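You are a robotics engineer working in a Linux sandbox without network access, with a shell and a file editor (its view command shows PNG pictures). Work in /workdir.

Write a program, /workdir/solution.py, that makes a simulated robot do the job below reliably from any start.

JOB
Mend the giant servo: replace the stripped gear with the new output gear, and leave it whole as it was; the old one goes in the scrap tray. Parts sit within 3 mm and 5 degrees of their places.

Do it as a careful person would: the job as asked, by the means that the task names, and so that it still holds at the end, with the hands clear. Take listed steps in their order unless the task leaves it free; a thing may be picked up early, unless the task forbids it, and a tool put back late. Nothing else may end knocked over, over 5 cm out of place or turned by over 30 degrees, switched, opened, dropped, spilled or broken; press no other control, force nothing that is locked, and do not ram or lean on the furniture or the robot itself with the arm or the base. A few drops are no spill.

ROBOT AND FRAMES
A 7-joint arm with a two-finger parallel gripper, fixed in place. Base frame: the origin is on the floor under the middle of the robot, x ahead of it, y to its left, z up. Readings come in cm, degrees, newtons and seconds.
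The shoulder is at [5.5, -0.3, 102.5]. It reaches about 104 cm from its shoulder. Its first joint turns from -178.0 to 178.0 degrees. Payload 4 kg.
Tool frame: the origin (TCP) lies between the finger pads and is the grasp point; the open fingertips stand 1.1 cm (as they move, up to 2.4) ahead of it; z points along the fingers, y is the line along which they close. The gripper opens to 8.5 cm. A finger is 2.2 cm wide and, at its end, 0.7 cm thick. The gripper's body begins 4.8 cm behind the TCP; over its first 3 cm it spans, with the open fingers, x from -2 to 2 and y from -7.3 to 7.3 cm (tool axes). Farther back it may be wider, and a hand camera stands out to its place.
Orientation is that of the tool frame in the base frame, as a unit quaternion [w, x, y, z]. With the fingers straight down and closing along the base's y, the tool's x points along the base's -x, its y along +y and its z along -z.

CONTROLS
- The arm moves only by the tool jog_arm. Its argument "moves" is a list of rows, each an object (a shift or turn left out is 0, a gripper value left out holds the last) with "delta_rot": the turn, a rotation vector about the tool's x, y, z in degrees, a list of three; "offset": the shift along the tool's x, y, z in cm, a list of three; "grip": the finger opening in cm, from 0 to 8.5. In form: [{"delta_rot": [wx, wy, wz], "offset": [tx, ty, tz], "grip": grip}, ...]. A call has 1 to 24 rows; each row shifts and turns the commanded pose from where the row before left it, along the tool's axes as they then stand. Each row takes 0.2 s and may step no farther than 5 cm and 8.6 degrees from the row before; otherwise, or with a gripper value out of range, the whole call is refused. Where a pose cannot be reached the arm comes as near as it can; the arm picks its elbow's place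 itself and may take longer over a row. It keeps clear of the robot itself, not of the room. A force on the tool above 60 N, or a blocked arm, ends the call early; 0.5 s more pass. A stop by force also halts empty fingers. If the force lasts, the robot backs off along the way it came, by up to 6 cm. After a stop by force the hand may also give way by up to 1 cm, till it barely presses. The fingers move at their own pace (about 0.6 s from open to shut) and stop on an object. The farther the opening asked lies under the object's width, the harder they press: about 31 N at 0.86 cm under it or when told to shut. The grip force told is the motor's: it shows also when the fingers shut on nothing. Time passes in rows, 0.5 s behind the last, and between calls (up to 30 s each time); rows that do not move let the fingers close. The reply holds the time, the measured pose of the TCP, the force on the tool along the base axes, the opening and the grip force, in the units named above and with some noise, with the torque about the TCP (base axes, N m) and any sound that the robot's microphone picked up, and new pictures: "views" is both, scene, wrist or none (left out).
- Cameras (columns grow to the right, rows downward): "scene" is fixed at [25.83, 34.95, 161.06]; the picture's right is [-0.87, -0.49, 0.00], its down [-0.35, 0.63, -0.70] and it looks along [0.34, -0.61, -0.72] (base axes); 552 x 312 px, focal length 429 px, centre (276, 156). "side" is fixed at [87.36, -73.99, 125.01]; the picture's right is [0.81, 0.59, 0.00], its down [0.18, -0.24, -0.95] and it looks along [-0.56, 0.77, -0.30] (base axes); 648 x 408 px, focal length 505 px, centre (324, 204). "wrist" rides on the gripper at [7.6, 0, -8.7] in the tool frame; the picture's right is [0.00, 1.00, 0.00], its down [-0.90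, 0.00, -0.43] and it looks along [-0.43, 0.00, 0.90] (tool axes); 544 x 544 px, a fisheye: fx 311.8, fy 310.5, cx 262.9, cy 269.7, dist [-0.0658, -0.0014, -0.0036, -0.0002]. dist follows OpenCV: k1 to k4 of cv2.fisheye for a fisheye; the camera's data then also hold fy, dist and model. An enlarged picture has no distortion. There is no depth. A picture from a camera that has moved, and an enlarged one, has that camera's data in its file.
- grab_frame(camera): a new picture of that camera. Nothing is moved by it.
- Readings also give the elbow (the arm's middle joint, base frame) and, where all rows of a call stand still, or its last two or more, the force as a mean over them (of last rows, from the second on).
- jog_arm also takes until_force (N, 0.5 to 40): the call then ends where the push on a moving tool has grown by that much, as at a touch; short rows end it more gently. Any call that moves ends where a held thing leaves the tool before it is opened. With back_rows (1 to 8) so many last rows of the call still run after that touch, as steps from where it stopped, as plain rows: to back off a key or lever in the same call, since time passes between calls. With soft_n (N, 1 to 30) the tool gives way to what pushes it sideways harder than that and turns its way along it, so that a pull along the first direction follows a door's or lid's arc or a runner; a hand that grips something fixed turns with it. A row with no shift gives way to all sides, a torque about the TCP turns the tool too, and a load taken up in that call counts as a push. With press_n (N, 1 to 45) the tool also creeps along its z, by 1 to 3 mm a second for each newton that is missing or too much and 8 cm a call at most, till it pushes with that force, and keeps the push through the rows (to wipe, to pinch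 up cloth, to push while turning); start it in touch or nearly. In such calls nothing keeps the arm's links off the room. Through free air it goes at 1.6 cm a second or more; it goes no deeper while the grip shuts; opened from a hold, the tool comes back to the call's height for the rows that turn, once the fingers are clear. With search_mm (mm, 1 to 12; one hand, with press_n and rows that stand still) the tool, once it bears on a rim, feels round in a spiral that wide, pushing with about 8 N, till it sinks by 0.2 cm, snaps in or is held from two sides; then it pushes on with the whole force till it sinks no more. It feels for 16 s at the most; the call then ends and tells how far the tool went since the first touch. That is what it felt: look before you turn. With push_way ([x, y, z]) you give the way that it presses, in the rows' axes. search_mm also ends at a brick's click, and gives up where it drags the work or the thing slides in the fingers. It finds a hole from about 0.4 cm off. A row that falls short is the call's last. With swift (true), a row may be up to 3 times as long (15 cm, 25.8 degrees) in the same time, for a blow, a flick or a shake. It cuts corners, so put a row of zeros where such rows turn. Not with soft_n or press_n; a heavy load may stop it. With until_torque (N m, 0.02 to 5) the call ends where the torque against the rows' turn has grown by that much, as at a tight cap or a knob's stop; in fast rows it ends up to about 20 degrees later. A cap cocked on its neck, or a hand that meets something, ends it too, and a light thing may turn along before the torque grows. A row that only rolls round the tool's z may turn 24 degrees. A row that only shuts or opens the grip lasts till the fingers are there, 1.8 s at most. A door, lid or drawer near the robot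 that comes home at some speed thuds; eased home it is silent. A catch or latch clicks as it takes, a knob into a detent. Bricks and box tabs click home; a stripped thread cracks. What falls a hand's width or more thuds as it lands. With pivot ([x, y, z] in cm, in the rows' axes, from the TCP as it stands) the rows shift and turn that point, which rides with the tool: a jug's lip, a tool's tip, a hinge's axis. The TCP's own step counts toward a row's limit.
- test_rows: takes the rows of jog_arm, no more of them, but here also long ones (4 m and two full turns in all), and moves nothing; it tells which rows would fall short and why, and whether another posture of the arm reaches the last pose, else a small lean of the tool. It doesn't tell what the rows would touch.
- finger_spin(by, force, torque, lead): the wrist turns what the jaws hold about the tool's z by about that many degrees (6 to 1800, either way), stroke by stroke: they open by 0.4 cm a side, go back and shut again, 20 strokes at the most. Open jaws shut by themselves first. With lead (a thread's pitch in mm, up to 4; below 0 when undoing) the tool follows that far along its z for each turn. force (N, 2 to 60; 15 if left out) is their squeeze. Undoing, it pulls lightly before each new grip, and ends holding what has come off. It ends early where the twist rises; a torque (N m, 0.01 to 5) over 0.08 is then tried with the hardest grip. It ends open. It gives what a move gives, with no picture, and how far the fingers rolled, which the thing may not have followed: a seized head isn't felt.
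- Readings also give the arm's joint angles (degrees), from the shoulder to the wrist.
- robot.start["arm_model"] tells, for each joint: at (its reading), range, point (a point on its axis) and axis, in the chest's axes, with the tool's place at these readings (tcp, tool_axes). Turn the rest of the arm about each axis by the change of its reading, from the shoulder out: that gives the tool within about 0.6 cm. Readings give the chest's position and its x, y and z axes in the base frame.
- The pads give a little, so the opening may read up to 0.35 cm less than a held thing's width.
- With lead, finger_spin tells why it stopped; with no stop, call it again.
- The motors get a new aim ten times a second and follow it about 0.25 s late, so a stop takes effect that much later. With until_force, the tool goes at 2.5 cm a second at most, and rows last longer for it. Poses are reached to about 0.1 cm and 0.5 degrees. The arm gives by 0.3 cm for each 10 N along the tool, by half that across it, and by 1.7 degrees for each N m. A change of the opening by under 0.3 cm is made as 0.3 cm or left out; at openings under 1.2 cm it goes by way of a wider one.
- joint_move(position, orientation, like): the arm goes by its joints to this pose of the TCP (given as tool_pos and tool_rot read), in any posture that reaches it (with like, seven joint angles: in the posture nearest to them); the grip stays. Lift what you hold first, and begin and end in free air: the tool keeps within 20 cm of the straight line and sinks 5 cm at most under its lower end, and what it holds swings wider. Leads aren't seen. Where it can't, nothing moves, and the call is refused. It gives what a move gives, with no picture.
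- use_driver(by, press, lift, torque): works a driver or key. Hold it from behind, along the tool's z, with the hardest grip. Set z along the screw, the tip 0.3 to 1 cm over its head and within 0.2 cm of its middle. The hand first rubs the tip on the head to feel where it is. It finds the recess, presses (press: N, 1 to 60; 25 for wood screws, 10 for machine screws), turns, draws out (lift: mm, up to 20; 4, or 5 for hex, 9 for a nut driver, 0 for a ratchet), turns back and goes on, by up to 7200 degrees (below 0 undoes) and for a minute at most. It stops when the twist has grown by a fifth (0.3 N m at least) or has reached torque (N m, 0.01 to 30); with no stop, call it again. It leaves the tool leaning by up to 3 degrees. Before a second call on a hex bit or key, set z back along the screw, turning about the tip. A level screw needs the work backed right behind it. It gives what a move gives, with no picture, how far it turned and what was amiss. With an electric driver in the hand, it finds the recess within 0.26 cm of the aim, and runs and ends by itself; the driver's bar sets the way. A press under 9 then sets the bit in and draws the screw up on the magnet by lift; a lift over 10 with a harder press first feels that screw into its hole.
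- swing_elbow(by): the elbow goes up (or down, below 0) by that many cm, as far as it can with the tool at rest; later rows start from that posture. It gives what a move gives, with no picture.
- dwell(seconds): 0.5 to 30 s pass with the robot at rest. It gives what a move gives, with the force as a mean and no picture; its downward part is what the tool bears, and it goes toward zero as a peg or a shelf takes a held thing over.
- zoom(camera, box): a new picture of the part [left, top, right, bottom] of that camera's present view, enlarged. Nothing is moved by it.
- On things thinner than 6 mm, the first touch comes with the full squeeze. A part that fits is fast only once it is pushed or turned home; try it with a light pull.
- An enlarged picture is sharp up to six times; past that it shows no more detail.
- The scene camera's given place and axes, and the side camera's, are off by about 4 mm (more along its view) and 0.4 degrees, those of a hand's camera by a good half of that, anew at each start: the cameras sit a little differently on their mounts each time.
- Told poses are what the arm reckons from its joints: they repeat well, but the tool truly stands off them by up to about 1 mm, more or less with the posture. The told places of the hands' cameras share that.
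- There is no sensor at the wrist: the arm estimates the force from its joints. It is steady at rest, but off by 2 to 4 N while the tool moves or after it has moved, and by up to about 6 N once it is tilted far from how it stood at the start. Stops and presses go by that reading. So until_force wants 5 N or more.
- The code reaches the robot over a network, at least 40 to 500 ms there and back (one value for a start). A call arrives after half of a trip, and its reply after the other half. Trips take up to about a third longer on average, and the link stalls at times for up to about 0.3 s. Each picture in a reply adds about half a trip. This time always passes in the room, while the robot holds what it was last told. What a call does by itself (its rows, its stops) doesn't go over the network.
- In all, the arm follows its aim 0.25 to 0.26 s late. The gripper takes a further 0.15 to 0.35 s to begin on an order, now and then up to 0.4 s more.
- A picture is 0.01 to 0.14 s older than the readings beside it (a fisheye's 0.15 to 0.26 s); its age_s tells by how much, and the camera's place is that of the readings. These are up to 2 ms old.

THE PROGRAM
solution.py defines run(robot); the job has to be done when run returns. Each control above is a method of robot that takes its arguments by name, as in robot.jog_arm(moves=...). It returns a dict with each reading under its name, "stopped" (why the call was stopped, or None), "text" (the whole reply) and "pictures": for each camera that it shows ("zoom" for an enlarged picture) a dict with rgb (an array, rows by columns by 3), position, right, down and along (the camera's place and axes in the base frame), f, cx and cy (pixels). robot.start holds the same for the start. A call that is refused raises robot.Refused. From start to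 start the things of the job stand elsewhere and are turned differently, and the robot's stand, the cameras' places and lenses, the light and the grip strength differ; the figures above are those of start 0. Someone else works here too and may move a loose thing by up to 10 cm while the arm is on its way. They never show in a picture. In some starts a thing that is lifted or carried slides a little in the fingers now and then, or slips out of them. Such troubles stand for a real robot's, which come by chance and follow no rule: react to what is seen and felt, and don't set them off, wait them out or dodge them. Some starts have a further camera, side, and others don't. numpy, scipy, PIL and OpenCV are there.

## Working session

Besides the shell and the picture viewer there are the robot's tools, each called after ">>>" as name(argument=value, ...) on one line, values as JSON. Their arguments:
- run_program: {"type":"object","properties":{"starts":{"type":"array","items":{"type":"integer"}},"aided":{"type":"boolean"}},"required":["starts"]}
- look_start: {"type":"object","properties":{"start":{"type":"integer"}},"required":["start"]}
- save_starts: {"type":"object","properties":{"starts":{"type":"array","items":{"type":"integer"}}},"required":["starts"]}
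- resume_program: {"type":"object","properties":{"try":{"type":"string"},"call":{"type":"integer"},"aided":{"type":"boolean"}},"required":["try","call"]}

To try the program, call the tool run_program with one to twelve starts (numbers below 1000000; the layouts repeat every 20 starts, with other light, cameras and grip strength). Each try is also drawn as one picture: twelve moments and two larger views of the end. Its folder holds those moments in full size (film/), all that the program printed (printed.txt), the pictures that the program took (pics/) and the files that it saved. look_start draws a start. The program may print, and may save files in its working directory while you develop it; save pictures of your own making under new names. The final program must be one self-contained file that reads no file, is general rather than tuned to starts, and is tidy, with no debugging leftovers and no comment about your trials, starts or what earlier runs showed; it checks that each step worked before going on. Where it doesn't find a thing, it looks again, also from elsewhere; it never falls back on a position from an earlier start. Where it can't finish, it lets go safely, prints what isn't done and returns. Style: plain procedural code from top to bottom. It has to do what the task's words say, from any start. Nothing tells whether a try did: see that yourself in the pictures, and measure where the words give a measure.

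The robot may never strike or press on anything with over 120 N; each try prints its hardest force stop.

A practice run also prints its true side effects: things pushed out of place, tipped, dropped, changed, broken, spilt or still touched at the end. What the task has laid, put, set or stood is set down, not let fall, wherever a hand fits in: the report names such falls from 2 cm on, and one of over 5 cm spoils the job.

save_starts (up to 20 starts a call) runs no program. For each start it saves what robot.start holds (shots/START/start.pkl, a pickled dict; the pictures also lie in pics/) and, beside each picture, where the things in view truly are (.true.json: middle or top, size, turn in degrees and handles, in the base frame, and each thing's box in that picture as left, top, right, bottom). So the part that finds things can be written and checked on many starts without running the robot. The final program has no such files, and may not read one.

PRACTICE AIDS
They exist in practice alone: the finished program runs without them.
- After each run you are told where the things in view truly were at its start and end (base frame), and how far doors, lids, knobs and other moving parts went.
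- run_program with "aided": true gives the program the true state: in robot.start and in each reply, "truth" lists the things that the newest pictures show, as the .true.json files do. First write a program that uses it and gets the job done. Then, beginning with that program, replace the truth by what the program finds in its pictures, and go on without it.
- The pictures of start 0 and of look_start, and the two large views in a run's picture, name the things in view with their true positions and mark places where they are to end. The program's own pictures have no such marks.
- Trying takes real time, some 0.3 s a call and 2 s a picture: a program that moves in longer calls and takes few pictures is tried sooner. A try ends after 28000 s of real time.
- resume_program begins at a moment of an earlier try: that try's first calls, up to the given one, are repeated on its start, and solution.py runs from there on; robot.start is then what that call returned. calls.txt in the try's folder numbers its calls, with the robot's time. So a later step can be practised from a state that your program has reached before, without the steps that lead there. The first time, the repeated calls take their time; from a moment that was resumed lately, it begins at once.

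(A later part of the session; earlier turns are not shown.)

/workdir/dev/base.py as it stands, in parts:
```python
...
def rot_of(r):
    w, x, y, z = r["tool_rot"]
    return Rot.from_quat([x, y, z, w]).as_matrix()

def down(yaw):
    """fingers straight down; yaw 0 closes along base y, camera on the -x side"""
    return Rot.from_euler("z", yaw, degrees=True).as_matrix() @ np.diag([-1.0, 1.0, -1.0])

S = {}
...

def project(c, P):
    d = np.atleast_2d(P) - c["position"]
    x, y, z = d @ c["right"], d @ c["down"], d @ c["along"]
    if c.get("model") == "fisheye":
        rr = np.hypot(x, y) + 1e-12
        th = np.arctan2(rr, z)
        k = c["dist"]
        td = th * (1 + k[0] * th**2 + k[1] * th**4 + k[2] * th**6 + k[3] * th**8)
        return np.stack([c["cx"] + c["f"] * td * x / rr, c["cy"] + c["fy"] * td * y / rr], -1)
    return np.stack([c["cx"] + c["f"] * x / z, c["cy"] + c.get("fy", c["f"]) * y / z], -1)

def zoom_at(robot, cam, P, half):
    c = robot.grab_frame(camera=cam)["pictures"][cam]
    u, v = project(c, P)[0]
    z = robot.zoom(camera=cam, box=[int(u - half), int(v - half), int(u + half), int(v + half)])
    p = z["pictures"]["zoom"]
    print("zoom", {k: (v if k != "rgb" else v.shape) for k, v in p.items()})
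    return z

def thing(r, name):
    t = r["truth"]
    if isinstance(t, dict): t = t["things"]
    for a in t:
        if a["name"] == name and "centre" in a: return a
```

>>> run_program(starts=[0], aided=true)

```text
start 0: the program ran to its end; ended at 14 s after 17 calls; force stops 0; side effects: none; picture: runs/002_start0/film.png
truly, at the start (base frame, cm): output gear middle [55.1, -5.6, 86.7], turned 136.0 degrees; gear cover middle [64.0, -2.5, 92.5], turned -90.0 degrees; output arm middle [64.0, -4.1, 94.7], turned -90.0 degrees; scrap tray top [66.5, -16.0, 86.4], turned -90.0 degrees; vice screw bar middle [42.5, -33.0, 90.6], turned to 0.0 degrees (shut 0.0, open -200.0); vice jaw middle [50.0, -33.0, 93.0], slid to 0.0 (shut 0.0, open 8.0)
truly, at the end (base frame, cm): output gear middle [55.1, -5.6, 86.7], turned 136.0 degrees; gear cover middle [64.0, -2.5, 92.5], turned -90.0 degrees; output arm middle [64.0, -4.1, 94.7], turned -90.0 degrees; scrap tray top [66.5, -16.0, 86.4], turned -90.0 degrees; scrap tray middle [66.5, -16.0, 87.0], turned -90.0 degrees; spare part peg middle [66.5, 10.0, 87.2], turned -90.0 degrees; bench scale tare button middle [78.9, -7.0, 87.9], slid to -0.0 (shut 0.0, open 0.2); vice jaw middle [50.0, -33.0, 93.0], slid to 0.0 (shut 0.0, open 8.0); flux brush middle [78.8, -16.5, 86.4], turned 90.0 degrees; vice screw bar middle [42.5, -33.0, 90.6], turned to 0.0 degrees (shut 0.0, open -200.0); test servo lead middle [81.4, 11.8, 86.1]; green splitter board middle [85.0, -16.0, 86.7], turned -90.0 degrees; bench scale middle [87.5, -1.5, 86.9], turned -90.0 degrees; servo horn middle [81.9, 18.8, 90.1], turned to 20.0 degrees (shut -62.0, open 62.0); soldering iron middle [87.7, -26.0,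 90.3], turned -90.0 degrees; black test servo middle [81.5, 20.0, 87.9], turned -90.0 degrees
truly, parts that move: vice screw bar turns from 0 (shut) to -200 (open) degrees: 0 at the start, 0 to 0 on the way, 0 at the end; vice jaw slides from 0 (shut) to 80 (open) mm: 0 at the start, 0 to 0 on the way, 0 at the end; bench scale tare button slides from 0 (shut) to 2 (open) mm: -0 at the start, -0 to -0 on the way, -0 at the end; servo horn turns from -62 (shut) to 62 (open) degrees: 20 at the start, 20 to 20 on the way, 20 at the end
pen': [0.0, 8.0]}]
zoom {'position': array([ 56.37,  -2.58, 116.47]), 'right': array([ 2.e-04,  1.e+00, -3.e-04]), 'down': array([ 9.027e-01, -1.000e-04,  4.302e-01]), 'along': array([ 4.302e-01, -3.000e-04, -9.027e-01]), 'f': 963.3, 'cx': 267.9, 'cy': 421.6, 'age_s': 0.202, 'rgb': (544, 544, 3)}
goto [64.  -2.5 98.5] -> [64.07, -2.31, 98.36] rot err [0.   0.   0.11] F [-0.8, 0.3, -0.1] gap 8.51 t 5.7 None
zoom {'position': array([ 56.54,  -2.24, 107.17]), 'right': array([ 7.e-04,  1.e+00, -6.e-04]), 'down': array([ 9.028e-01, -3.000e-04,  4.303e-01]), 'along': array([ 4.303e-01, -8.000e-04, -9.028e-01]), 'f': 684.1, 'cx': 285.4, 'cy': 251.6, 'age_s': 0.184, 'rgb': (544, 544, 3)}
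zoom {'position': array([ 25.83,  34.95, 161.06]), 'right': array([-0.8739, -0.4861,  0.    ]), 'down': array([-0.3485,  0.6265, -0.6972]), 'along': array([ 0.3389, -0.6093, -0.7169]), 'f': 1485.8, 'cx': 542.9, 'cy': -34.7, 'age_s': 0.081, 'rgb': (312, 552, 3)}
zoom {'position': array([ 87.36, -73.99, 125.01]), 'right': array([0.81  , 0.5864, 0.    ]), 'down': array([ 0.1769, -0.2443, -0.9534]), 'along': array([-0.5591,  0.7723, -0.3016]), 'f': 2291.2, 'cx': -346.9, 'cy': -68.0, 'age_s': 0.099, 'rgb': (408, 648, 3)}
goto [ 64.   -2.5 100.5] -> [64.06, -2.51, 100.51] rot err [-0.08 -0.08 -0.4 ] F [0.1, -0.1, -0.8] gap 8.51 t 9.3 None
zoom {'position': array([ 64.13, -10.02, 109.31]), 'right': array([-1.    , -0.0062,  0.0027]), 'down': array([-0.0044,  0.9021,  0.4316]), 'along': array([-0.0051,  0.4315, -0.9021]), 'f': 684.4, 'cx': 271.6, 'cy': 295.8, 'age_s': 0.207, 'rgb': (544, 544, 3)}
goto [ 55.1  -5.6 100.7] -> [54.98, -5.59, 100.81] rot err [ 0.23 -0.46  0.34] F [0.2, 0.7, 0.6] gap 8.51 t 12.5 None
goto [53.1 -5.6 90.7] -> [53.11, -5.58, 90.57] rot err [ 0.    0.46 -0.46] F [0.0, 0.0, -0.4] gap 8.51 t 13.7 None
zoom {'position': array([45.63, -5.55, 99.47]), 'right': array([-0.0076,  1.    , -0.001 ]), 'down': array([0.9063, 0.0073, 0.4225]), 'along': array([ 0.4225,  0.0023, -0.9064]), 'f': 1749.5, 'cx': 289.3, 'cy': -97.9, 'age_s': 0.215, 'rgb': (544, 544, 3)}
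t: 13.7
tool_pos: [53.11, -5.58, 90.57]
tool_rot: [-0.004, -0.004, 1.0, 0.0]
ft_force: [0.0, 0.0, -0.4]
wrist_torque: [-0.06, -0.08, 0.04]
finger_gap: 8.51
grip_force: 0.0
joint angles: [-1.6, 30.5, 7.9, 92.8, -4.6, 57.5, -168.6]
elbow: [27.39, -1.19, 138.69]
joints allow a turn about the tool's z of: [60.0, -360.0]
chest position: [-0.01, 0.01, 102.49]
chest axes: [[1.0, 0.0, 0.0], [0.0, 1.0, 0.0], [0.0, 0.0, 1.0]]
```

```bash
cd /workdir; ls -R runs | head -80; cat runs/002_start0/calls.txt; head -c 3000 runs/002_start0/printed.txt
```

```text
runs:
002_start0

runs/002_start0:
calls.txt
film
film.png
pics
printed.txt
solution.py

runs/002_start0/film:
00_0s.png
01_0s.png
02_4s.png
03_4s.png
04_4s.png
05_6s.png
06_6s.png
07_13s.png
08_13s.png
09_13s.png
10_14s.png
11_14s.png

runs/002_start0/pics:
000_scene.json
000_scene.png
000_side.json
000_side.png
000_wrist.json
000_wrist.png
001_scene.json
001_scene.png
001_wrist.json
001_wrist.png
002_wrist.json
002_wrist.png
003_zoom.json
003_zoom.png
005_wrist.json
005_wrist.png
006_zoom.json
006_zoom.png
007_scene.json
007_scene.png
008_zoom.json
008_zoom.png
009_side.json
009_side.png
010_zoom.json
010_zoom.png
012_wrist.json
012_wrist.png
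013_zoom.json
013_zoom.png
017_wrist.json
017_wrist.png
018_zoom.json
018_zoom.png
1 3.5 s jog_arm
2 3.6 s grab_frame
3 3.8 s zoom
4 5.7 s jog_arm
5 5.8 s grab_frame
6 5.9 s zoom
7 6.0 s grab_frame
8 6.1 s zoom
9 6.2 s grab_frame
10 6.3 s zoom
11 9.3 s jog_arm
12 9.4 s grab_frame
13 9.5 s zoom
14 12.5 s jog_arm
15 13.7 s jog_arm
16 13.8 s grab_frame
17 13.9 s zoom
[{'name': 'output gear', 'centre': [55.1, -5.6, 86.7], 'size': [2.4, 2.4, 1.4], 'yaw': 136.0, 'tilt': 0, 'foot_top_z': [86.0, 87.4]}, {'name': 'gear cover', 'centre': [64.0, -2.5, 92.5], 'size': [6.8, 3.4, 3.0], 'yaw': -90.0, 'tilt': 0, 'foot_top_z': [91.0, 94.1]}, {'name': 'output arm', 'centre': [64.0, -4.1, 94.7], 'size': [1.6, 5.6, 1.3], 'yaw': -90.0, 'tilt': 0, 'foot_top_z': [94.1, 95.4]}, {'name': 'scrap tray', 'top': [66.5, -16.0, 86.4], 'size': [7.2, 7.2], 'yaw': -90.0}, {'name': 'vice screw bar', 'centre': [42.5, -33.0, 90.6], 'handles': [[42.3, -33.0, 90.6]], 'moves': 'turns', 'axis': [-1.0, 0.0, 0.0], 'pivot': [44.1, -33.0, 90.6], 'now': 0.0, 'shut_open': [0.0, -200.0]}, {'name': 'vice jaw', 'centre': [50.0, -33.0, 93.0], 'moves': 'slides', 'axis': [-1.0, 0.0, 0.0], 'now': 0.0, 'shut_open': [0.0, 8.0]}]
goto [ 64.   -2.5 107.5] -> [63.92, -2.68, 107.64] rot err [0.   0.   0.11] F [-0.4, 0.3, -0.4] gap 8.51 t 3.5 None
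t: 3.5
tool_pos: [63.92, -2.68, 107.64]
tool_rot: [0.0, 0.001, 1.0, 0.0]
ft_force: [-0.4, 0.3, -0.4]
wrist_torque: [-0.1, -0.29, -0.22]
finger_gap: 8.51
grip_force: 0.1
joint angles: [-0.4, 39.3, 6.4, 44.1, -4.1, 96.7, -175.3]
elbow: [32.7, -0.71, 134.99]
joints allow a turn about the tool's z of: [0.0, -360.0]
chest position: [-0.01, 0.01, 102.49]
chest axes: [[1.0, 0.0, 0.0], [0.0, 1.0, 0.0], [0.0, 0.0, 1.0]]
dict_keys(['stopped', 'text', 't', 'tool_pos', 'tool_rot', 'ft_force', 'wrist_torque', 'finger_gap', 'grip_force', 'joint angles', 'elbow', "joints allow a turn about the tool's z of", 'chest position', 'chest axes', 'truth', 'pictures'])
[{'name': 'output gear', 'centre': [55.1, -5.6, 86.7], 'size': [2.4, 2.4, 1.4], 'yaw': 136.0, 'tilt': 0, 'foot_top_z': [86.0, 87.4]}, {'name': 'gear cover', 'centre': [64.0, -2.5, 92.5], 'size': [6.8, 3.4, 3.0], 'yaw': -90.0, 'tilt': 0, 'foot_top_z': [91.0, 94.1]}, {'name': 'output arm', 'centre': [64.0, -4.1, 94.7], 'size': [1.6, 5.6, 1.3], 'yaw': -90.0, 'tilt': 0, 'foot_top_z': [94.1, 95.4]}, {'name': 'scrap tray', 'top': [66.5, -16.0, 86.4], 'size': [7.2, 7.2], 'yaw': -90.0}, {'name': 'spare part peg', 'centre': [66.5, 10.0, 87.2], 'size': [4.8, 4.8, 2.5], 'yaw': -90.0, 'tilt': 0, 'foot_top_z': [86.0, 88.5]}, {'name': 'scrap tray', 'centre': [66.5, -16.0, 87.0], 'size': [8.0, 8.0, 2.0], 'yaw': -90.0, 'tilt': 0, 'foot_top_z': [86.0, 88.0]}, {'name': 'bench scale tare button', 'centre': [78.9, -7.0, 87.9], 'handles': [[78.9, -7.0, 88.1]], 'moves': 'slides', 'axis': [0.0, 0.0, -1.0], 'now': -0.0, 'shut_open': [0.0, 0.2]}, {'name': 'flux brush', 'centre': [78.8, -16.5, 86.4], 'size': [13.4, 1.0, 0.8], 'yaw': 90.0, 'tilt': 0, 'foot_top_z': [86.0, 86.8]}, {'name': 'test servo lead', 'centre': [81.4, 11.8, 86.1], 'corners': [[87.6, 12.5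, 86.1], [81.5, 18.0, 86.5], [77.9, 10.6, 86.1], [80.5, 7.8, 86.1]], 'top_z': 86.5}, {'name': 'bench scale', 'centre': [87.5, -1.5, 86.9], 'size': [17.0, 22.0, 1.8], 'yaw': -90.0, 'tilt': 0, 'foot_top_z': [86.0, 87.8]}, {'name': 'green splitter board', '
```

```bash
cd /workdir; cat > dev/sheet.py <<'EOF'
import sys, cv2, numpy as np
out=sys.argv[1]; cols=int(sys.argv[2]); size=int(sys.argv[3]); fs=sys.argv[4:]
ims=[]
for f in fs:
    im=cv2.imread(f); h,w=im.shape[:2]; s=size/max(h,w)
    im=cv2.resize(im,(int(w*s),int(h*s)),interpolation=cv2.INTER_AREA if s<1 else cv2.INTER_CUBIC)
    c=np.zeros((size,size,3),np.uint8); c[:im.shape[0],:im.shape[1]]=im
    lab='/'.join(f.split('/')[-3:]).replace('pics/','').replace('.png','')
    cv2.putText(c,lab,(3,14),0,0.45,(0,255,255),1); ims.append(c)
while len(ims)%cols: ims.append(np.zeros_like(ims[0]))
cv2.imwrite(out,np.vstack([np.hstack(ims[i:i+cols]) for i in range(0,len(ims),cols)]))
EOF
P=runs/002_start0/pics; python3 dev/sheet.py dev/s.png 3 544 $P/{002_wrist,003_zoom,006_zoom,008_zoom,010_zoom,013_zoom,017_wrist,018_zoom,012_wrist}.png
```

```text
(no output)
```

View /workdir/dev/s.png

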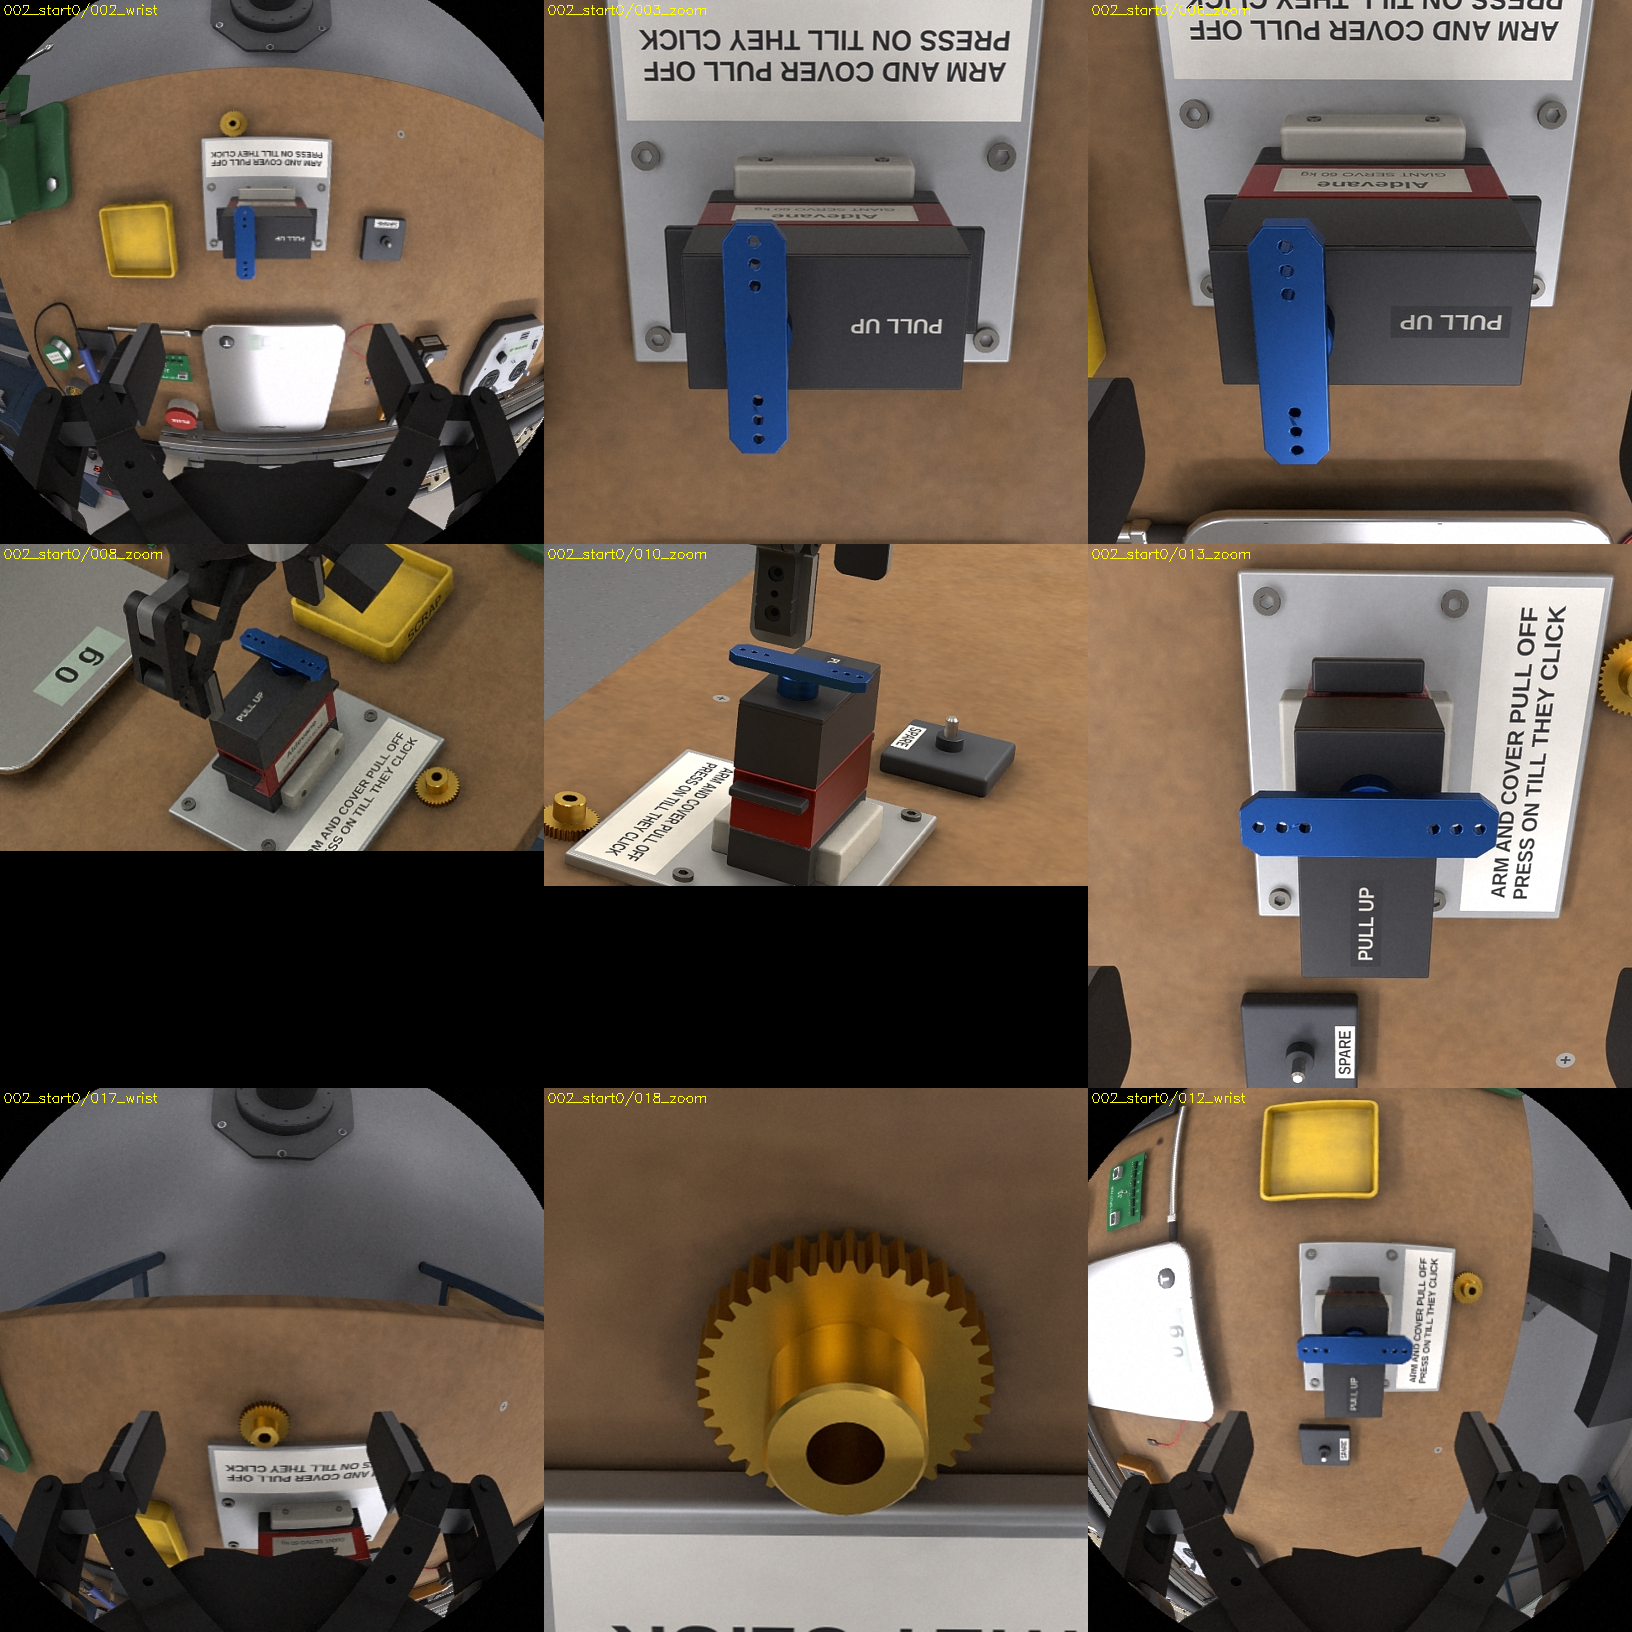

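```bash
cd /workdir; python3 - <<'EOF'
s=open('dev/base.py').read()
a=s.index('S = {}'); b=s.index('def project')
new='''S = {}
def sync(r):
    S["r"] = r; S["p"] = np.array(r["tool_pos"], float); S["R"] = rot_of(r)

def rep(tag, r):
    extra = [l for l in r["text"].split("\\n") if not l.startswith(("t:", "tool_", "ft_force", "wrist_t", "finger_gap", "grip_force", "joint", "elbow", "chest"))]
    print(tag, "cmd", np.round(S["p"], 2), "->", r["tool_pos"], "rerr", np.round(Rot.from_matrix(rot_of(r) @ S["R"].T).as_rotvec(degrees=True), 2), "F", r["ft_force"], "T", r["wrist_torque"], "gap", r["finger_gap"], r["grip_force"], "t", r["t"], r["stopped"], extra)

def goto(robot, p, R=None, grip=None, step=4.5, turn=8.0, still=0, tag="goto", **kw):
    p0, R0 = S["p"], S["R"]
    if R is None: R = R0
    p = np.array(p, float)
    rv = Rot.from_matrix(R0.T @ R).as_rotvec(degrees=True)
    n = int(max(1, np.ceil(np.linalg.norm(p - p0) / step), np.ceil(np.linalg.norm(rv) / turn)))
    rows = []
    for i in range(n):
        Ri = R0 @ Rot.from_rotvec(rv * i / n, degrees=True).as_matrix()
        row = {"offset": (Ri.T @ (p - p0) / n).tolist(), "delta_rot": (rv / n).tolist()}
        if grip is not None: row["grip"] = grip
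        rows.append(row)
    rows += [{"offset": [0, 0, 0]}] * still
    S["p"], S["R"] = p, R
    for i in range(0, len(rows), 24):
        r = robot.jog_arm(moves=rows[i:i + 24], **kw)
        S["r"] = r
        if r["stopped"]: break
    rep(tag, r)
    if r["stopped"]: sync(r)
    return r

def grip(robot, g, **kw):
    r = robot.jog_arm(moves=[{"grip": g}], **kw); S["r"] = r
    rep("grip", r)
    return r

def dwell(robot, s=0.5):
    r = robot.dwell(seconds=s); S["r"] = r
    rep("dwell", r)
    return r

'''
s=s[:a]+new+s[b:]
s=s.replace('''    print("zoom", {k: (v if k != "rgb" else v.shape) for k, v in p.items()})\n''','')
s+='''
def tell(r):
    for a in r["truth"]:
        if any(k in a["name"] for k in ("gear", "output", "servo case", "bearing", "shaft", "pin")): print("   ", a)
'''
open('dev/base.py','w').write(s)
EOF
cat dev/base.py > solution.py; cat >> solution.py <<'EOF'

def run(robot):
    sync(robot.start)
    cov = np.array(thing(robot.start, "gear cover")["centre"])
    arm = np.array(thing(robot.start, "output arm")["centre"])
    gear = np.array(thing(robot.start, "output gear")["centre"])
    goto(robot, [arm[0], arm[1], 104], down(0), grip=3.0)
    dwell(robot); dwell(robot)
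    goto(robot, [arm[0], arm[1], 96.9], step=1.5, still=2)
    dwell(robot)
    zoom_at(robot, "wrist", arm, 80)
    grip(robot, 0); dwell(robot)
    zoom_at(robot, "side", cov, 45)
    for k in range(6):
        goto(robot, S["p"] + [0, 0, 0.25], still=2)
    goto(robot, S["p"] + [0, 0, 4], step=1)
    zoom_at(robot, "wrist", cov, 110)
    tell(zoom_at(robot, "side", cov+[0,0,3], 45))
    goto(robot, [70, 7, 102])
    goto(robot, [73, 5, 102])
    goto(robot, [73, 5, 89.5], step=2)
    goto(robot, [73, 5, 88], step=0.2, until_force=6)
    dwell(robot)
    grip(robot, 3)
    goto(robot, [73, 5, 102], step=2)
    tell(zoom_at(robot, "wrist", [73, 5, 87], 45))
    goto(robot, cov + [0, 0, 10], down(90), grip=5.5)
    zoom_at(robot, "wrist", cov, 90)
    goto(robot, [cov[0], cov[1], 94.5], step=1.5, still=2)
    zoom_at(robot, "wrist", cov, 110)
    grip(robot, 0); dwell(robot)
    zoom_at(robot, "side", cov, 45)
    for k in range(8):
        goto(robot, S["p"] + [0, 0, 0.25], still=2)
    goto(robot, S["p"] + [0, 0, 5], step=1)
    zoom_at(robot, "wrist", cov, 110)
    tell(zoom_at(robot, "side", cov+[0,0,3], 45))
    goto(robot, [57, 12, 102])
    goto(robot, [57, 12, 90.5], step=2)
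    goto(robot, [57, 12, 88], step=0.2, until_force=6)
    dwell(robot)
    grip(robot, 5.5)
    goto(robot, [57, 12, 102], step=2)
    tell(zoom_at(robot, "wrist", [57, 12, 88], 70))
    goto(robot, cov + [0, 7.6, 8], down(90), grip=8.5, still=2)
    tell(zoom_at(robot, "wrist", cov, 70))
    goto(robot, cov + [0, 0, 5], down(90), grip=8.5, still=2)
    tell(zoom_at(robot, "wrist", cov, 70))
    goto(robot, cov + [0, 0, 5], down(0), grip=8.5, still=2)
    tell(zoom_at(robot, "wrist", cov, 90))
    tell(zoom_at(robot, "side", cov, 25))
EOF
```

```text
(no output)
```

>>> run_program(starts=[0], aided=true)

```text
start 0: the program ran to its end; ended at 70 s after 73 calls; force stops 0; side effects: none; picture: runs/003_start0/film.png
truly, at the start (base frame, cm): output gear middle [55.1, -5.6, 86.7], turned 136.0 degrees; gear cover middle [64.0, -2.5, 92.5], turned -90.0 degrees; output arm middle [64.0, -4.1, 94.7], turned -90.0 degrees; scrap tray top [66.5, -16.0, 86.4], turned -90.0 degrees; vice screw bar middle [42.5, -33.0, 90.6], turned to 0.0 degrees (shut 0.0, open -200.0); vice jaw middle [50.0, -33.0, 93.0], slid to 0.0 (shut 0.0, open 8.0)
truly, at the end (base frame, cm): output gear middle [55.1, -5.6, 86.7], turned 136.0 degrees; gear cover middle [56.8, 11.9, 87.5], turned -90.0 degrees; output arm middle [72.1, 5.6, 86.6], turned -90.0 degrees; stripped gear middle [64.0, -4.1, 93.0], turned -90.0 degrees; scrap tray top [66.5, -16.0, 86.4], turned -90.0 degrees; spare part peg middle [66.5, 10.0, 87.2], turned -90.0 degrees; scrap tray middle [66.5, -16.0, 87.0], turned -90.0 degrees; bench scale tare button middle [78.9, -7.0, 87.9], slid to -0.0 (shut 0.0, open 0.2); flux brush middle [78.8, -16.5, 86.4], turned 90.0 degrees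; test servo lead middle [81.4, 11.8, 86.1]; bench scale middle [87.5, -1.5, 86.9], turned -90.0 degrees; green splitter board middle [85.0, -16.0, 86.7], turned -90.0 degrees; servo horn middle [81.9, 18.8, 90.1], turned to 20.0 degrees (shut -62.0, open 62.0); black test servo middle [81.5, 20.0, 87.9], turned -90.0 degrees; test servo plug middle [88.3, 12.5, 86.1], turned -37.0 degrees; soldering iron middle [87.7, -26.0, 90.3], turned -90.0 degrees
truly, parts that move: vice screw bar turns from 0 (shut) to -200 (open) degrees: 0 at the start, 0 to 0 on the way, 0 at the end; vice jaw slides from 0 (shut) to 80 (open) mm: 0 at the start, 0 to 0 on the way, 0 at the end; bench scale tare button slides from 0 (shut) to 2 (open) mm: -0 at the start, -0 to -0 on the way, -0 at the end; servo horn turns from -62 (shut) to 62 (open) degrees: 20 at the start, 20 to 20 on the way, 20 at the end; tester knob turns from -120 (shut) to 120 (open) degrees: -0 at the start, -0 to -0 on the way, -0 at the end; tester switch turns from -12 (shut) to 12 (open) degrees: -12 at the start, -12 to -12 on the way, -12 at the end; aileron trim knob turns from -90 (shut) to 90 (open) degrees: -0 at the start, -0 to -0 on the way, -0 at the end
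tre': [55.1, -5.6, 86.7], 'size': [2.4, 2.4, 1.4], 'yaw': 136.0, 'tilt': 0, 'foot_top_z': [86.0, 87.4]}
    {'name': 'gear cover', 'centre': [56.8, 11.9, 87.5], 'size': [6.8, 3.4, 3.0], 'yaw': -90.0, 'tilt': 0, 'foot_top_z': [86.0, 89.1]}
    {'name': 'output arm', 'centre': [72.1, 5.6, 86.6], 'size': [1.6, 5.6, 1.3], 'yaw': -90.0, 'tilt': 0, 'foot_top_z': [86.0, 87.3]}
    {'name': 'stripped gear', 'centre': [64.0, -4.1, 93.0], 'size': [2.4, 2.4, 1.4], 'yaw': -90.0, 'tilt': 0, 'foot_top_z': [92.3, 93.7]}
goto cmd [64.  -2.5 97.5] -> [63.99, -2.42, 97.49] rerr [-0.   -0.16  0.  ] F [-1.3, 0.0, -0.6] T [-0.08, -0.2, -0.08] gap 8.48 0.1 t 65.5 None ['mean force: [-1.03, -0.52, -0.88]']
    {'name': 'output gear', 'centre': [55.1, -5.6, 86.7], 'size': [2.4, 2.4, 1.4], 'yaw': 136.0, 'tilt': 0, 'foot_top_z': [86.0, 87.4]}
    {'name': 'gear cover', 'centre': [56.8, 11.9, 87.5], 'size': [6.8, 3.4, 3.0], 'yaw': -90.0, 'tilt': 0, 'foot_top_z': [86.0, 89.1]}
    {'name': 'output arm', 'centre': [72.1, 5.6, 86.6], 'size': [1.6, 5.6, 1.3], 'yaw': -90.0, 'tilt': 0, 'foot_top_z': [86.0, 87.3]}
    {'name': 'stripped gear', 'centre': [64.0, -4.1, 93.0], 'size': [2.4, 2.4, 1.4], 'yaw': -90.0, 'tilt': 0, 'foot_top_z': [92.3, 93.7]}
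goto cmd [64.  -2.5 97.5] -> [64.03, -2.37, 97.53] rerr [ 0.   -0.23  0.  ] F [0.1, -0.7, 0.4] T [0.0, -0.22, -0.07] gap 8.48 0.0 t 69.1 None ['mean force: [0.22, -0.63, 0.16]']
    {'name': 'output gear', 'centre': [55.1, -5.6, 86.7], 'size': [2.4, 2.4, 1.4], 'yaw': 136.0, 'tilt': 0, 'foot_top_z': [86.0, 87.4]}
    {'name': 'gear cover', 'centre': [56.8, 11.9, 87.5], 'size': [6.8, 3.4, 3.0], 'yaw': -90.0, 'tilt': 0, 'foot_top_z': [86.0, 89.1]}
    {'name': 'output arm', 'centre': [72.1, 5.6, 86.6], 'size': [1.6, 5.6, 1.3], 'yaw': -90.0, 'tilt': 0, 'foot_top_z': [86.0, 87.3]}
    {'name': 'stripped gear', 'centre': [64.0, -4.1, 93.0], 'size': [2.4, 2.4, 1.4], 'yaw': -90.0, 'tilt': 0, 'foot_top_z': [92.3, 93.7]}
    {'name': 'output gear', 'centre': [55.1, -5.6, 86.7], 'size': [2.4, 2.4, 1.4], 'yaw': 136.0, 'tilt': 0, 'foot_top_z': [86.0, 87.4]}
    {'name': 'gear cover', 'centre': [56.8, 11.9, 87.5], 'size': [6.8, 3.4, 3.0], 'yaw': -90.0, 'tilt': 0, 'foot_top_z': [86.0, 89.1]}
    {'name': 'output arm', 'centre': [72.1, 5.6, 86.6], 'size': [1.6, 5.6, 1.3], 'yaw': -90.0, 'tilt': 0, 'foot_top_z': [86.0, 87.3]}
    {'name': 'stripped gear', 'centre': [64.0, -4.1, 93.0], 'size': [2.4, 2.4, 1.4], 'yaw': -90.0, 'tilt': 0, 'foot_top_z': [92.3, 93.7]}
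```

```bash
cd /workdir; grep -v "^    {" runs/003_start0/printed.txt | cut -c1-260; P=runs/003_start0/pics; ls $P/*zoom.png | wc -l; python3 dev/sheet.py dev/s.png 4 400 $(ls $P/*zoom.png | head -10); python3 dev/sheet.py dev/s2.png 2 700 $(ls $P/*zoom.png | tail -4)
```

```text
goto cmd [ 64.   -4.1 104. ] -> [63.95, -4.16, 104.03] rerr [ 0.11 -0.23 -0.11] F [0.0, 0.0, -0.2] T [-0.1, -0.2, -0.25] gap 3.04 0.1 t 3.5 None []
dwell cmd [ 64.   -4.1 104. ] -> [63.95, -4.15, 104.04] rerr [ 0.11 -0.23 -0.11] F [-0.1, 0.2, -0.1] T [-0.12, -0.2, -0.25] gap 3.04 0.0 t 4.6 None ['mean force: [-0.09, 0.14, -0.12]']
dwell cmd [ 64.   -4.1 104. ] -> [63.95, -4.15, 104.03] rerr [ 0.11 -0.23 -0.11] F [0.0, 0.1, -0.1] T [-0.12, -0.19, -0.24] gap 3.04 0.1 t 5.7 None ['mean force: [-0.1, 0.13, -0.12]']
goto cmd [64.  -4.1 96.9] -> [63.98, -4.13, 96.98] rerr [ 0.11 -0.23 -0.11] F [0.5, -0.8, -0.3] T [0.05, 0.01, 0.04] gap 3.04 0.1 t 8.4 None ['mean force: [0.86, -0.82, -0.63]']
dwell cmd [64.  -4.1 96.9] -> [63.97, -4.14, 96.96] rerr [ 0.11 -0.23 -0.11] F [0.4, -0.8, -0.2] T [0.06, -0.02, 0.03] gap 3.04 0.0 t 9.4 None ['mean force: [0.44, -0.74, -0.23]']
grip cmd [64.  -4.1 96.9] -> [63.92, -4.13, 96.96] rerr [ 0.   -0.11 -0.11] F [-1.9, -1.0, 0.0] T [-0.19, 0.02, -0.07] gap 1.6 30.9 t 10.8 None ['mean force: [-0.28, -0.87, -0.2]']
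dwell cmd [64.  -4.1 96.9] -> [63.93, -4.13, 96.96] rerr [ 0.   -0.11 -0.11] F [-1.9, -1.0, 0.0] T [-0.18, 0.01, -0.07] gap 1.6 31.1 t 11.9 None ['mean force: [-1.93, -1.0, -0.08]']
goto cmd [64.   -4.1  97.15] -> [63.93, -4.13, 96.96] rerr [ 0.    0.   -0.11] F [-1.9, -1.2, -3.3] T [-0.2, -0.02, -0.06] gap 1.6 31.0 t 13.3 None ['mean force: [-1.81, -1.24, -3.41]']
goto cmd [64.  -4.1 97.4] -> [63.98, -4.09, 97.53] rerr [ 0.   -0.11 -0.11] F [-4.9, -0.2, -1.0] T [-0.32, -0.22, -0.07] gap 1.6 30.7 t 14.4 None ['mean force: [-4.53, -0.32, -1.16]', 'heard: pop']
goto cmd [64.   -4.1  97.65] -> [64.03, -4.07, 97.72] rerr [ 0.11 -0.23 -0.11] F [-1.1, 0.0, -0.8] T [-0.01, -0.43, 0.11] gap 1.6 30.7 t 15.6 None ['mean force: [-1.48, 0.26, -0.67]']
goto cmd [64.  -4.1 97.9] -> [64.0, -4.04, 97.93] rerr [ 0.11 -0.23 -0.11] F [-0.7, 0.2, -0.8] T [-0.17, -0.32, -0.04] gap 1.6 30.5 t 16.8 None ['mean force: [-0.74, 0.1, -0.88]']
goto cmd [64.   -4.1  98.15] -> [63.99, -4.04, 98.14] rerr [ 0.11 -0.23 -0.11] F [-0.4, 0.2, -0.9] T [-0.22, -0.13, 0.02] gap 1.6 31.0 t 17.9 None ['mean force: [-0.37, 0.15, -0.86]']
goto cmd [64.  -4.1 98.4] -> [63.97, -4.04, 98.38] rerr [ 0.11 -0.23 -0.11] F [0.0, 0.5, -0.4] T [-0.37, -0.3, 0.12] gap 1.6 31.1 t 19.1 None ['mean force: [0.03, 0.56, -0.41]']
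goto cmd [ 64.   -4.1 102.4] -> [63.97, -4.06, 102.44] rerr [ 0.11 -0.23 -0.11] F [-0.4, -1.4, 0.4] T [0.1, -0.12, 0.11] gap 1.6 30.9 t 20.5 None []
goto cmd [ 70.   7. 102.] -> [70.01, 7.13, 102.08] rerr [-0.11 -0.11  0.  ] F [-0.4, -0.2, 0.6] T [-0.09, -0.3, -0.32] gap 1.6 30.4 t 22.3 None []
goto cmd [ 73.   5. 102.] -> [72.07, 5.66, 102.07] rerr [ 0.   -0.11  0.  ] F [0.7, -0.3, -0.4] T [-0.2, -0.01, -0.02] gap 1.6 30.8 t 24.3 None ['out of reach, approached as far as the arm can: row 1 (row 1: joint 7 at its end (1 is at the shoulder); short by 
goto cmd [73.   5.  89.5] -> [72.05, 5.65, 89.45] rerr [ 0.11 -0.11  0.  ] F [-0.6, -0.8, -0.1] T [0.12, -0.25, 0.02] gap 1.6 30.5 t 26.2 None []
goto cmd [73.  5. 88.] -> [72.04, 5.61, 88.85] rerr [ 0.11 -0.11  0.  ] F [-0.1, -0.7, 1.5] T [0.15, -0.13, -0.01] gap 1.6 31.2 t 28.2 stopped in row 7: the force on the tool changed by as much as was asked; the commanded pose now lies on the row's line, as fa
dwell cmd [72.04  5.61 88.85] -> [72.05, 5.59, 88.85] rerr [-0.11 -0.11 -0.  ] F [0.2, -0.8, 1.3] T [0.16, -0.13, -0.02] gap 1.6 30.7 t 29.3 None ['mean force: [0.11, -0.8, 1.32]']
grip cmd [72.04  5.61 88.85] -> [72.05, 5.59, 88.85] rerr [-0.11  0.   -0.  ] F [0.2, -0.8, 1.2] T [0.15, -0.1, -0.03] gap 2.96 0.1 t 30.5 None ['mean force: [0.16, -0.9, 1.16]']
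goto cmd [ 73.   5. 102.] -> [72.82, 5.05, 100.97] rerr [-0.11  0.   -0.11] F [-0.7, -0.2, -0.6] T [-0.24, -0.16, -0.11] gap 2.96 0.1 t 32.6 None ['out of reach, approached as far as the arm can: row 7 (row 7: joint 7 at its end (1 is at the shoulder); short b
goto cmd [ 64.   -2.5 102.5] -> [63.82, -2.43, 101.43] rerr [-0.   -0.32  0.32] F [-1.1, -0.3, -0.4] T [-0.09, -0.21, -0.03] gap 5.47 0.0 t 35.9 None []
goto cmd [64.  -2.5 94.5] -> [63.84, -2.46, 93.46] rerr [-0.   -0.32  0.16] F [-1.5, -0.3, 0.2] T [0.08, -0.26, -0.11] gap 5.47 0.1 t 38.3 None ['mean force: [-1.23, -0.31, -0.02]']
grip cmd [64.  -2.5 94.5] -> [64.01, -2.46, 93.43] rerr [-0.08 -0.4   0.08] F [2.6, -1.0, -0.2] T [0.06, -0.49, -0.37] gap 3.39 30.8 t 39.7 None ['mean force: [1.08, -0.71, -0.21]']
dwell cmd [64.  -2.5 94.5] -> [64.01, -2.46, 93.43] rerr [-0.08 -0.4   0.08] F [2.8, -1.0, -0.3] T [0.04, -0.45, -0.37] gap 3.39 30.8 t 40.8 None ['mean force: [2.65, -1.05, -0.28]']
goto cmd [64.   -2.5  94.75] -> [64.01, -2.46, 93.43] rerr [-0.08 -0.4   0.08] F [3.3, -1.3, -3.6] T [0.06, -0.51, -0.37] gap 3.39 30.8 t 42.3 None ['mean force: [3.26, -1.29, -3.58]']
goto cmd [64.  -2.5 95. ] -> [63.91, -2.41, 93.95] rerr [-0.16 -0.32  0.16] F [1.6, -0.9, 0.1] T [-0.09, 0.03, -0.02] gap 3.39 31.0 t 43.5 None ['mean force: [1.78, -0.8, -1.76]', 'heard: pop']
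goto cmd [64.   -2.5  95.25] -> [63.91, -2.43, 94.15] rerr [-0.16 -0.32  0.16] F [0.5, 0.1, 0.4] T [-0.2, 0.07, -0.07] gap 3.39 30.6 t 44.6 None ['mean force: [0.48, 0.09, 0.53]']
goto cmd [64.  -2.5 95.5] -> [63.89, -2.42, 94.39] rerr [-0.16 -0.32  0.32] F [2.8, -0.6, -0.7] T [-0.01, 0.03, -0.11] gap 3.39 31.0 t 45.8 None ['mean force: [2.33, -0.55, -0.5]']
goto cmd [64.   -2.5  95.75] -> [63.89, -2.44, 94.69] rerr [-0.16 -0.32  0.16] F [0.4, 0.1, 0.4] T [-0.16, -0.07, -0.2] gap 3.39 30.7 t 47.0 None ['mean force: [0.31, 0.18, 0.6]']
goto cmd [64.  -2.5 96. ] -> [63.91, -2.43, 94.9] rerr [-0.16 -0.32  0.16] F [0.3, -0.1, 1.0] T [-0.16, -0.11, -0.1] gap 3.39 30.7 t 48.1 None ['mean force: [0.35, -0.06, 1.05]']
goto cmd [64.   -2.5  96.25] -> [63.87, -2.42, 95.22] rerr [-0.16 -0.32  0.16] F [1.4, 0.3, 1.4] T [-0.25, 0.11, -0.3] gap 3.39 31.1 t 49.3 None ['mean force: [0.9, 0.42, 1.59]']
goto cmd [64.  -2.5 96.5] -> [63.88, -2.42, 95.42] rerr [-0.16 -0.32  0.16] F [1.4, 0.4, 0.3] T [-0.27, 0.21, -0.16] gap 3.39 30.3 t 50.5 None ['mean force: [1.37, 0.48, 0.35]']
goto cmd [ 64.   -2.5 101.5] -> [63.82, -2.47, 100.46] rerr [-0.16 -0.32  0.08] F [-1.6, 0.7, 0.2] T [-0.15, -0.27, -0.15] gap 3.39 30.6 t 52.0 None []
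goto cmd [ 57.  12. 102.] -> [56.75, 12.0, 100.83] rerr [-0.32 -0.32  0.16] F [-0.8, -0.6, -0.4] T [-0.04, -0.2, 0.12] gap 3.39 30.8 t 53.8 None []
goto cmd [57.  12.  90.5] -> [56.88, 11.91, 89.28] rerr [-0.16 -0.32  0.08] F [-0.3, 0.1, -0.6] T [-0.25, -0.18, -0.13] gap 3.39 30.8 t 55.6 None []
goto cmd [57. 12. 88.] -> [56.86, 11.91, 88.43] rerr [-0.08 -0.24  0.16] F [-1.4, -1.1, 1.2] T [-0.07, -0.25, 0.07] gap 3.39 30.7 t 57.7 stopped in row 8: the force on the tool changed by as much as was asked; the commanded pose now lies on the row's line, as 
dwell cmd [56.86 11.91 88.43] -> [56.86, 11.91, 88.43] rerr [0. 0. 0.] F [-1.4, -0.9, 1.0] T [-0.09, -0.24, 0.06] gap 3.39 30.5 t 58.8 None ['mean force: [-1.39, -0.95, 1.19]']
grip cmd [56.86 11.91 88.43] -> [56.83, 12.02, 88.43] rerr [0. 0. 0.] F [-2.0, -0.6, 1.4] T [-0.18, -0.35, 0.12] gap 5.47 0.0 t 60.0 None ['mean force: [-1.8, -0.65, 1.32]']
goto cmd [ 57.  12. 102.] -> [57.03, 12.04, 102.01] rerr [0. 0. 0.] F [-1.4, 0.4, 0.4] T [-0.1, -0.29, 0.12] gap 5.47 0.1 t 62.1 None []
goto cmd [ 64.    5.1 100.5] -> [64.04, 5.18, 100.5] rerr [-0.08 -0.24  0.16] F [-1.2, -0.4, 1.0] T [-0.17, -0.42, -0.02] gap 8.48 0.1 t 63.9 None ['mean force: [-0.54, -0.56, 0.28]']
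goto cmd [64.  -2.5 97.5] -> [63.99, -2.42, 97.49] rerr [-0.   -0.16  0.  ] F [-1.3, 0.0, -0.6] T [-0.08, -0.2, -0.08] gap 8.48 0.1 t 65.5 None ['mean force: [-1.03, -0.52, -0.88]']
goto cmd [64.  -2.5 97.5] -> [64.03, -2.37, 97.53] rerr [ 0.   -0.23  0.  ] F [0.1, -0.7, 0.4] T [0.0, -0.22, -0.07] gap 8.48 0.0 t 69.1 None ['mean force: [0.22, -0.63, 0.16]']
15
```

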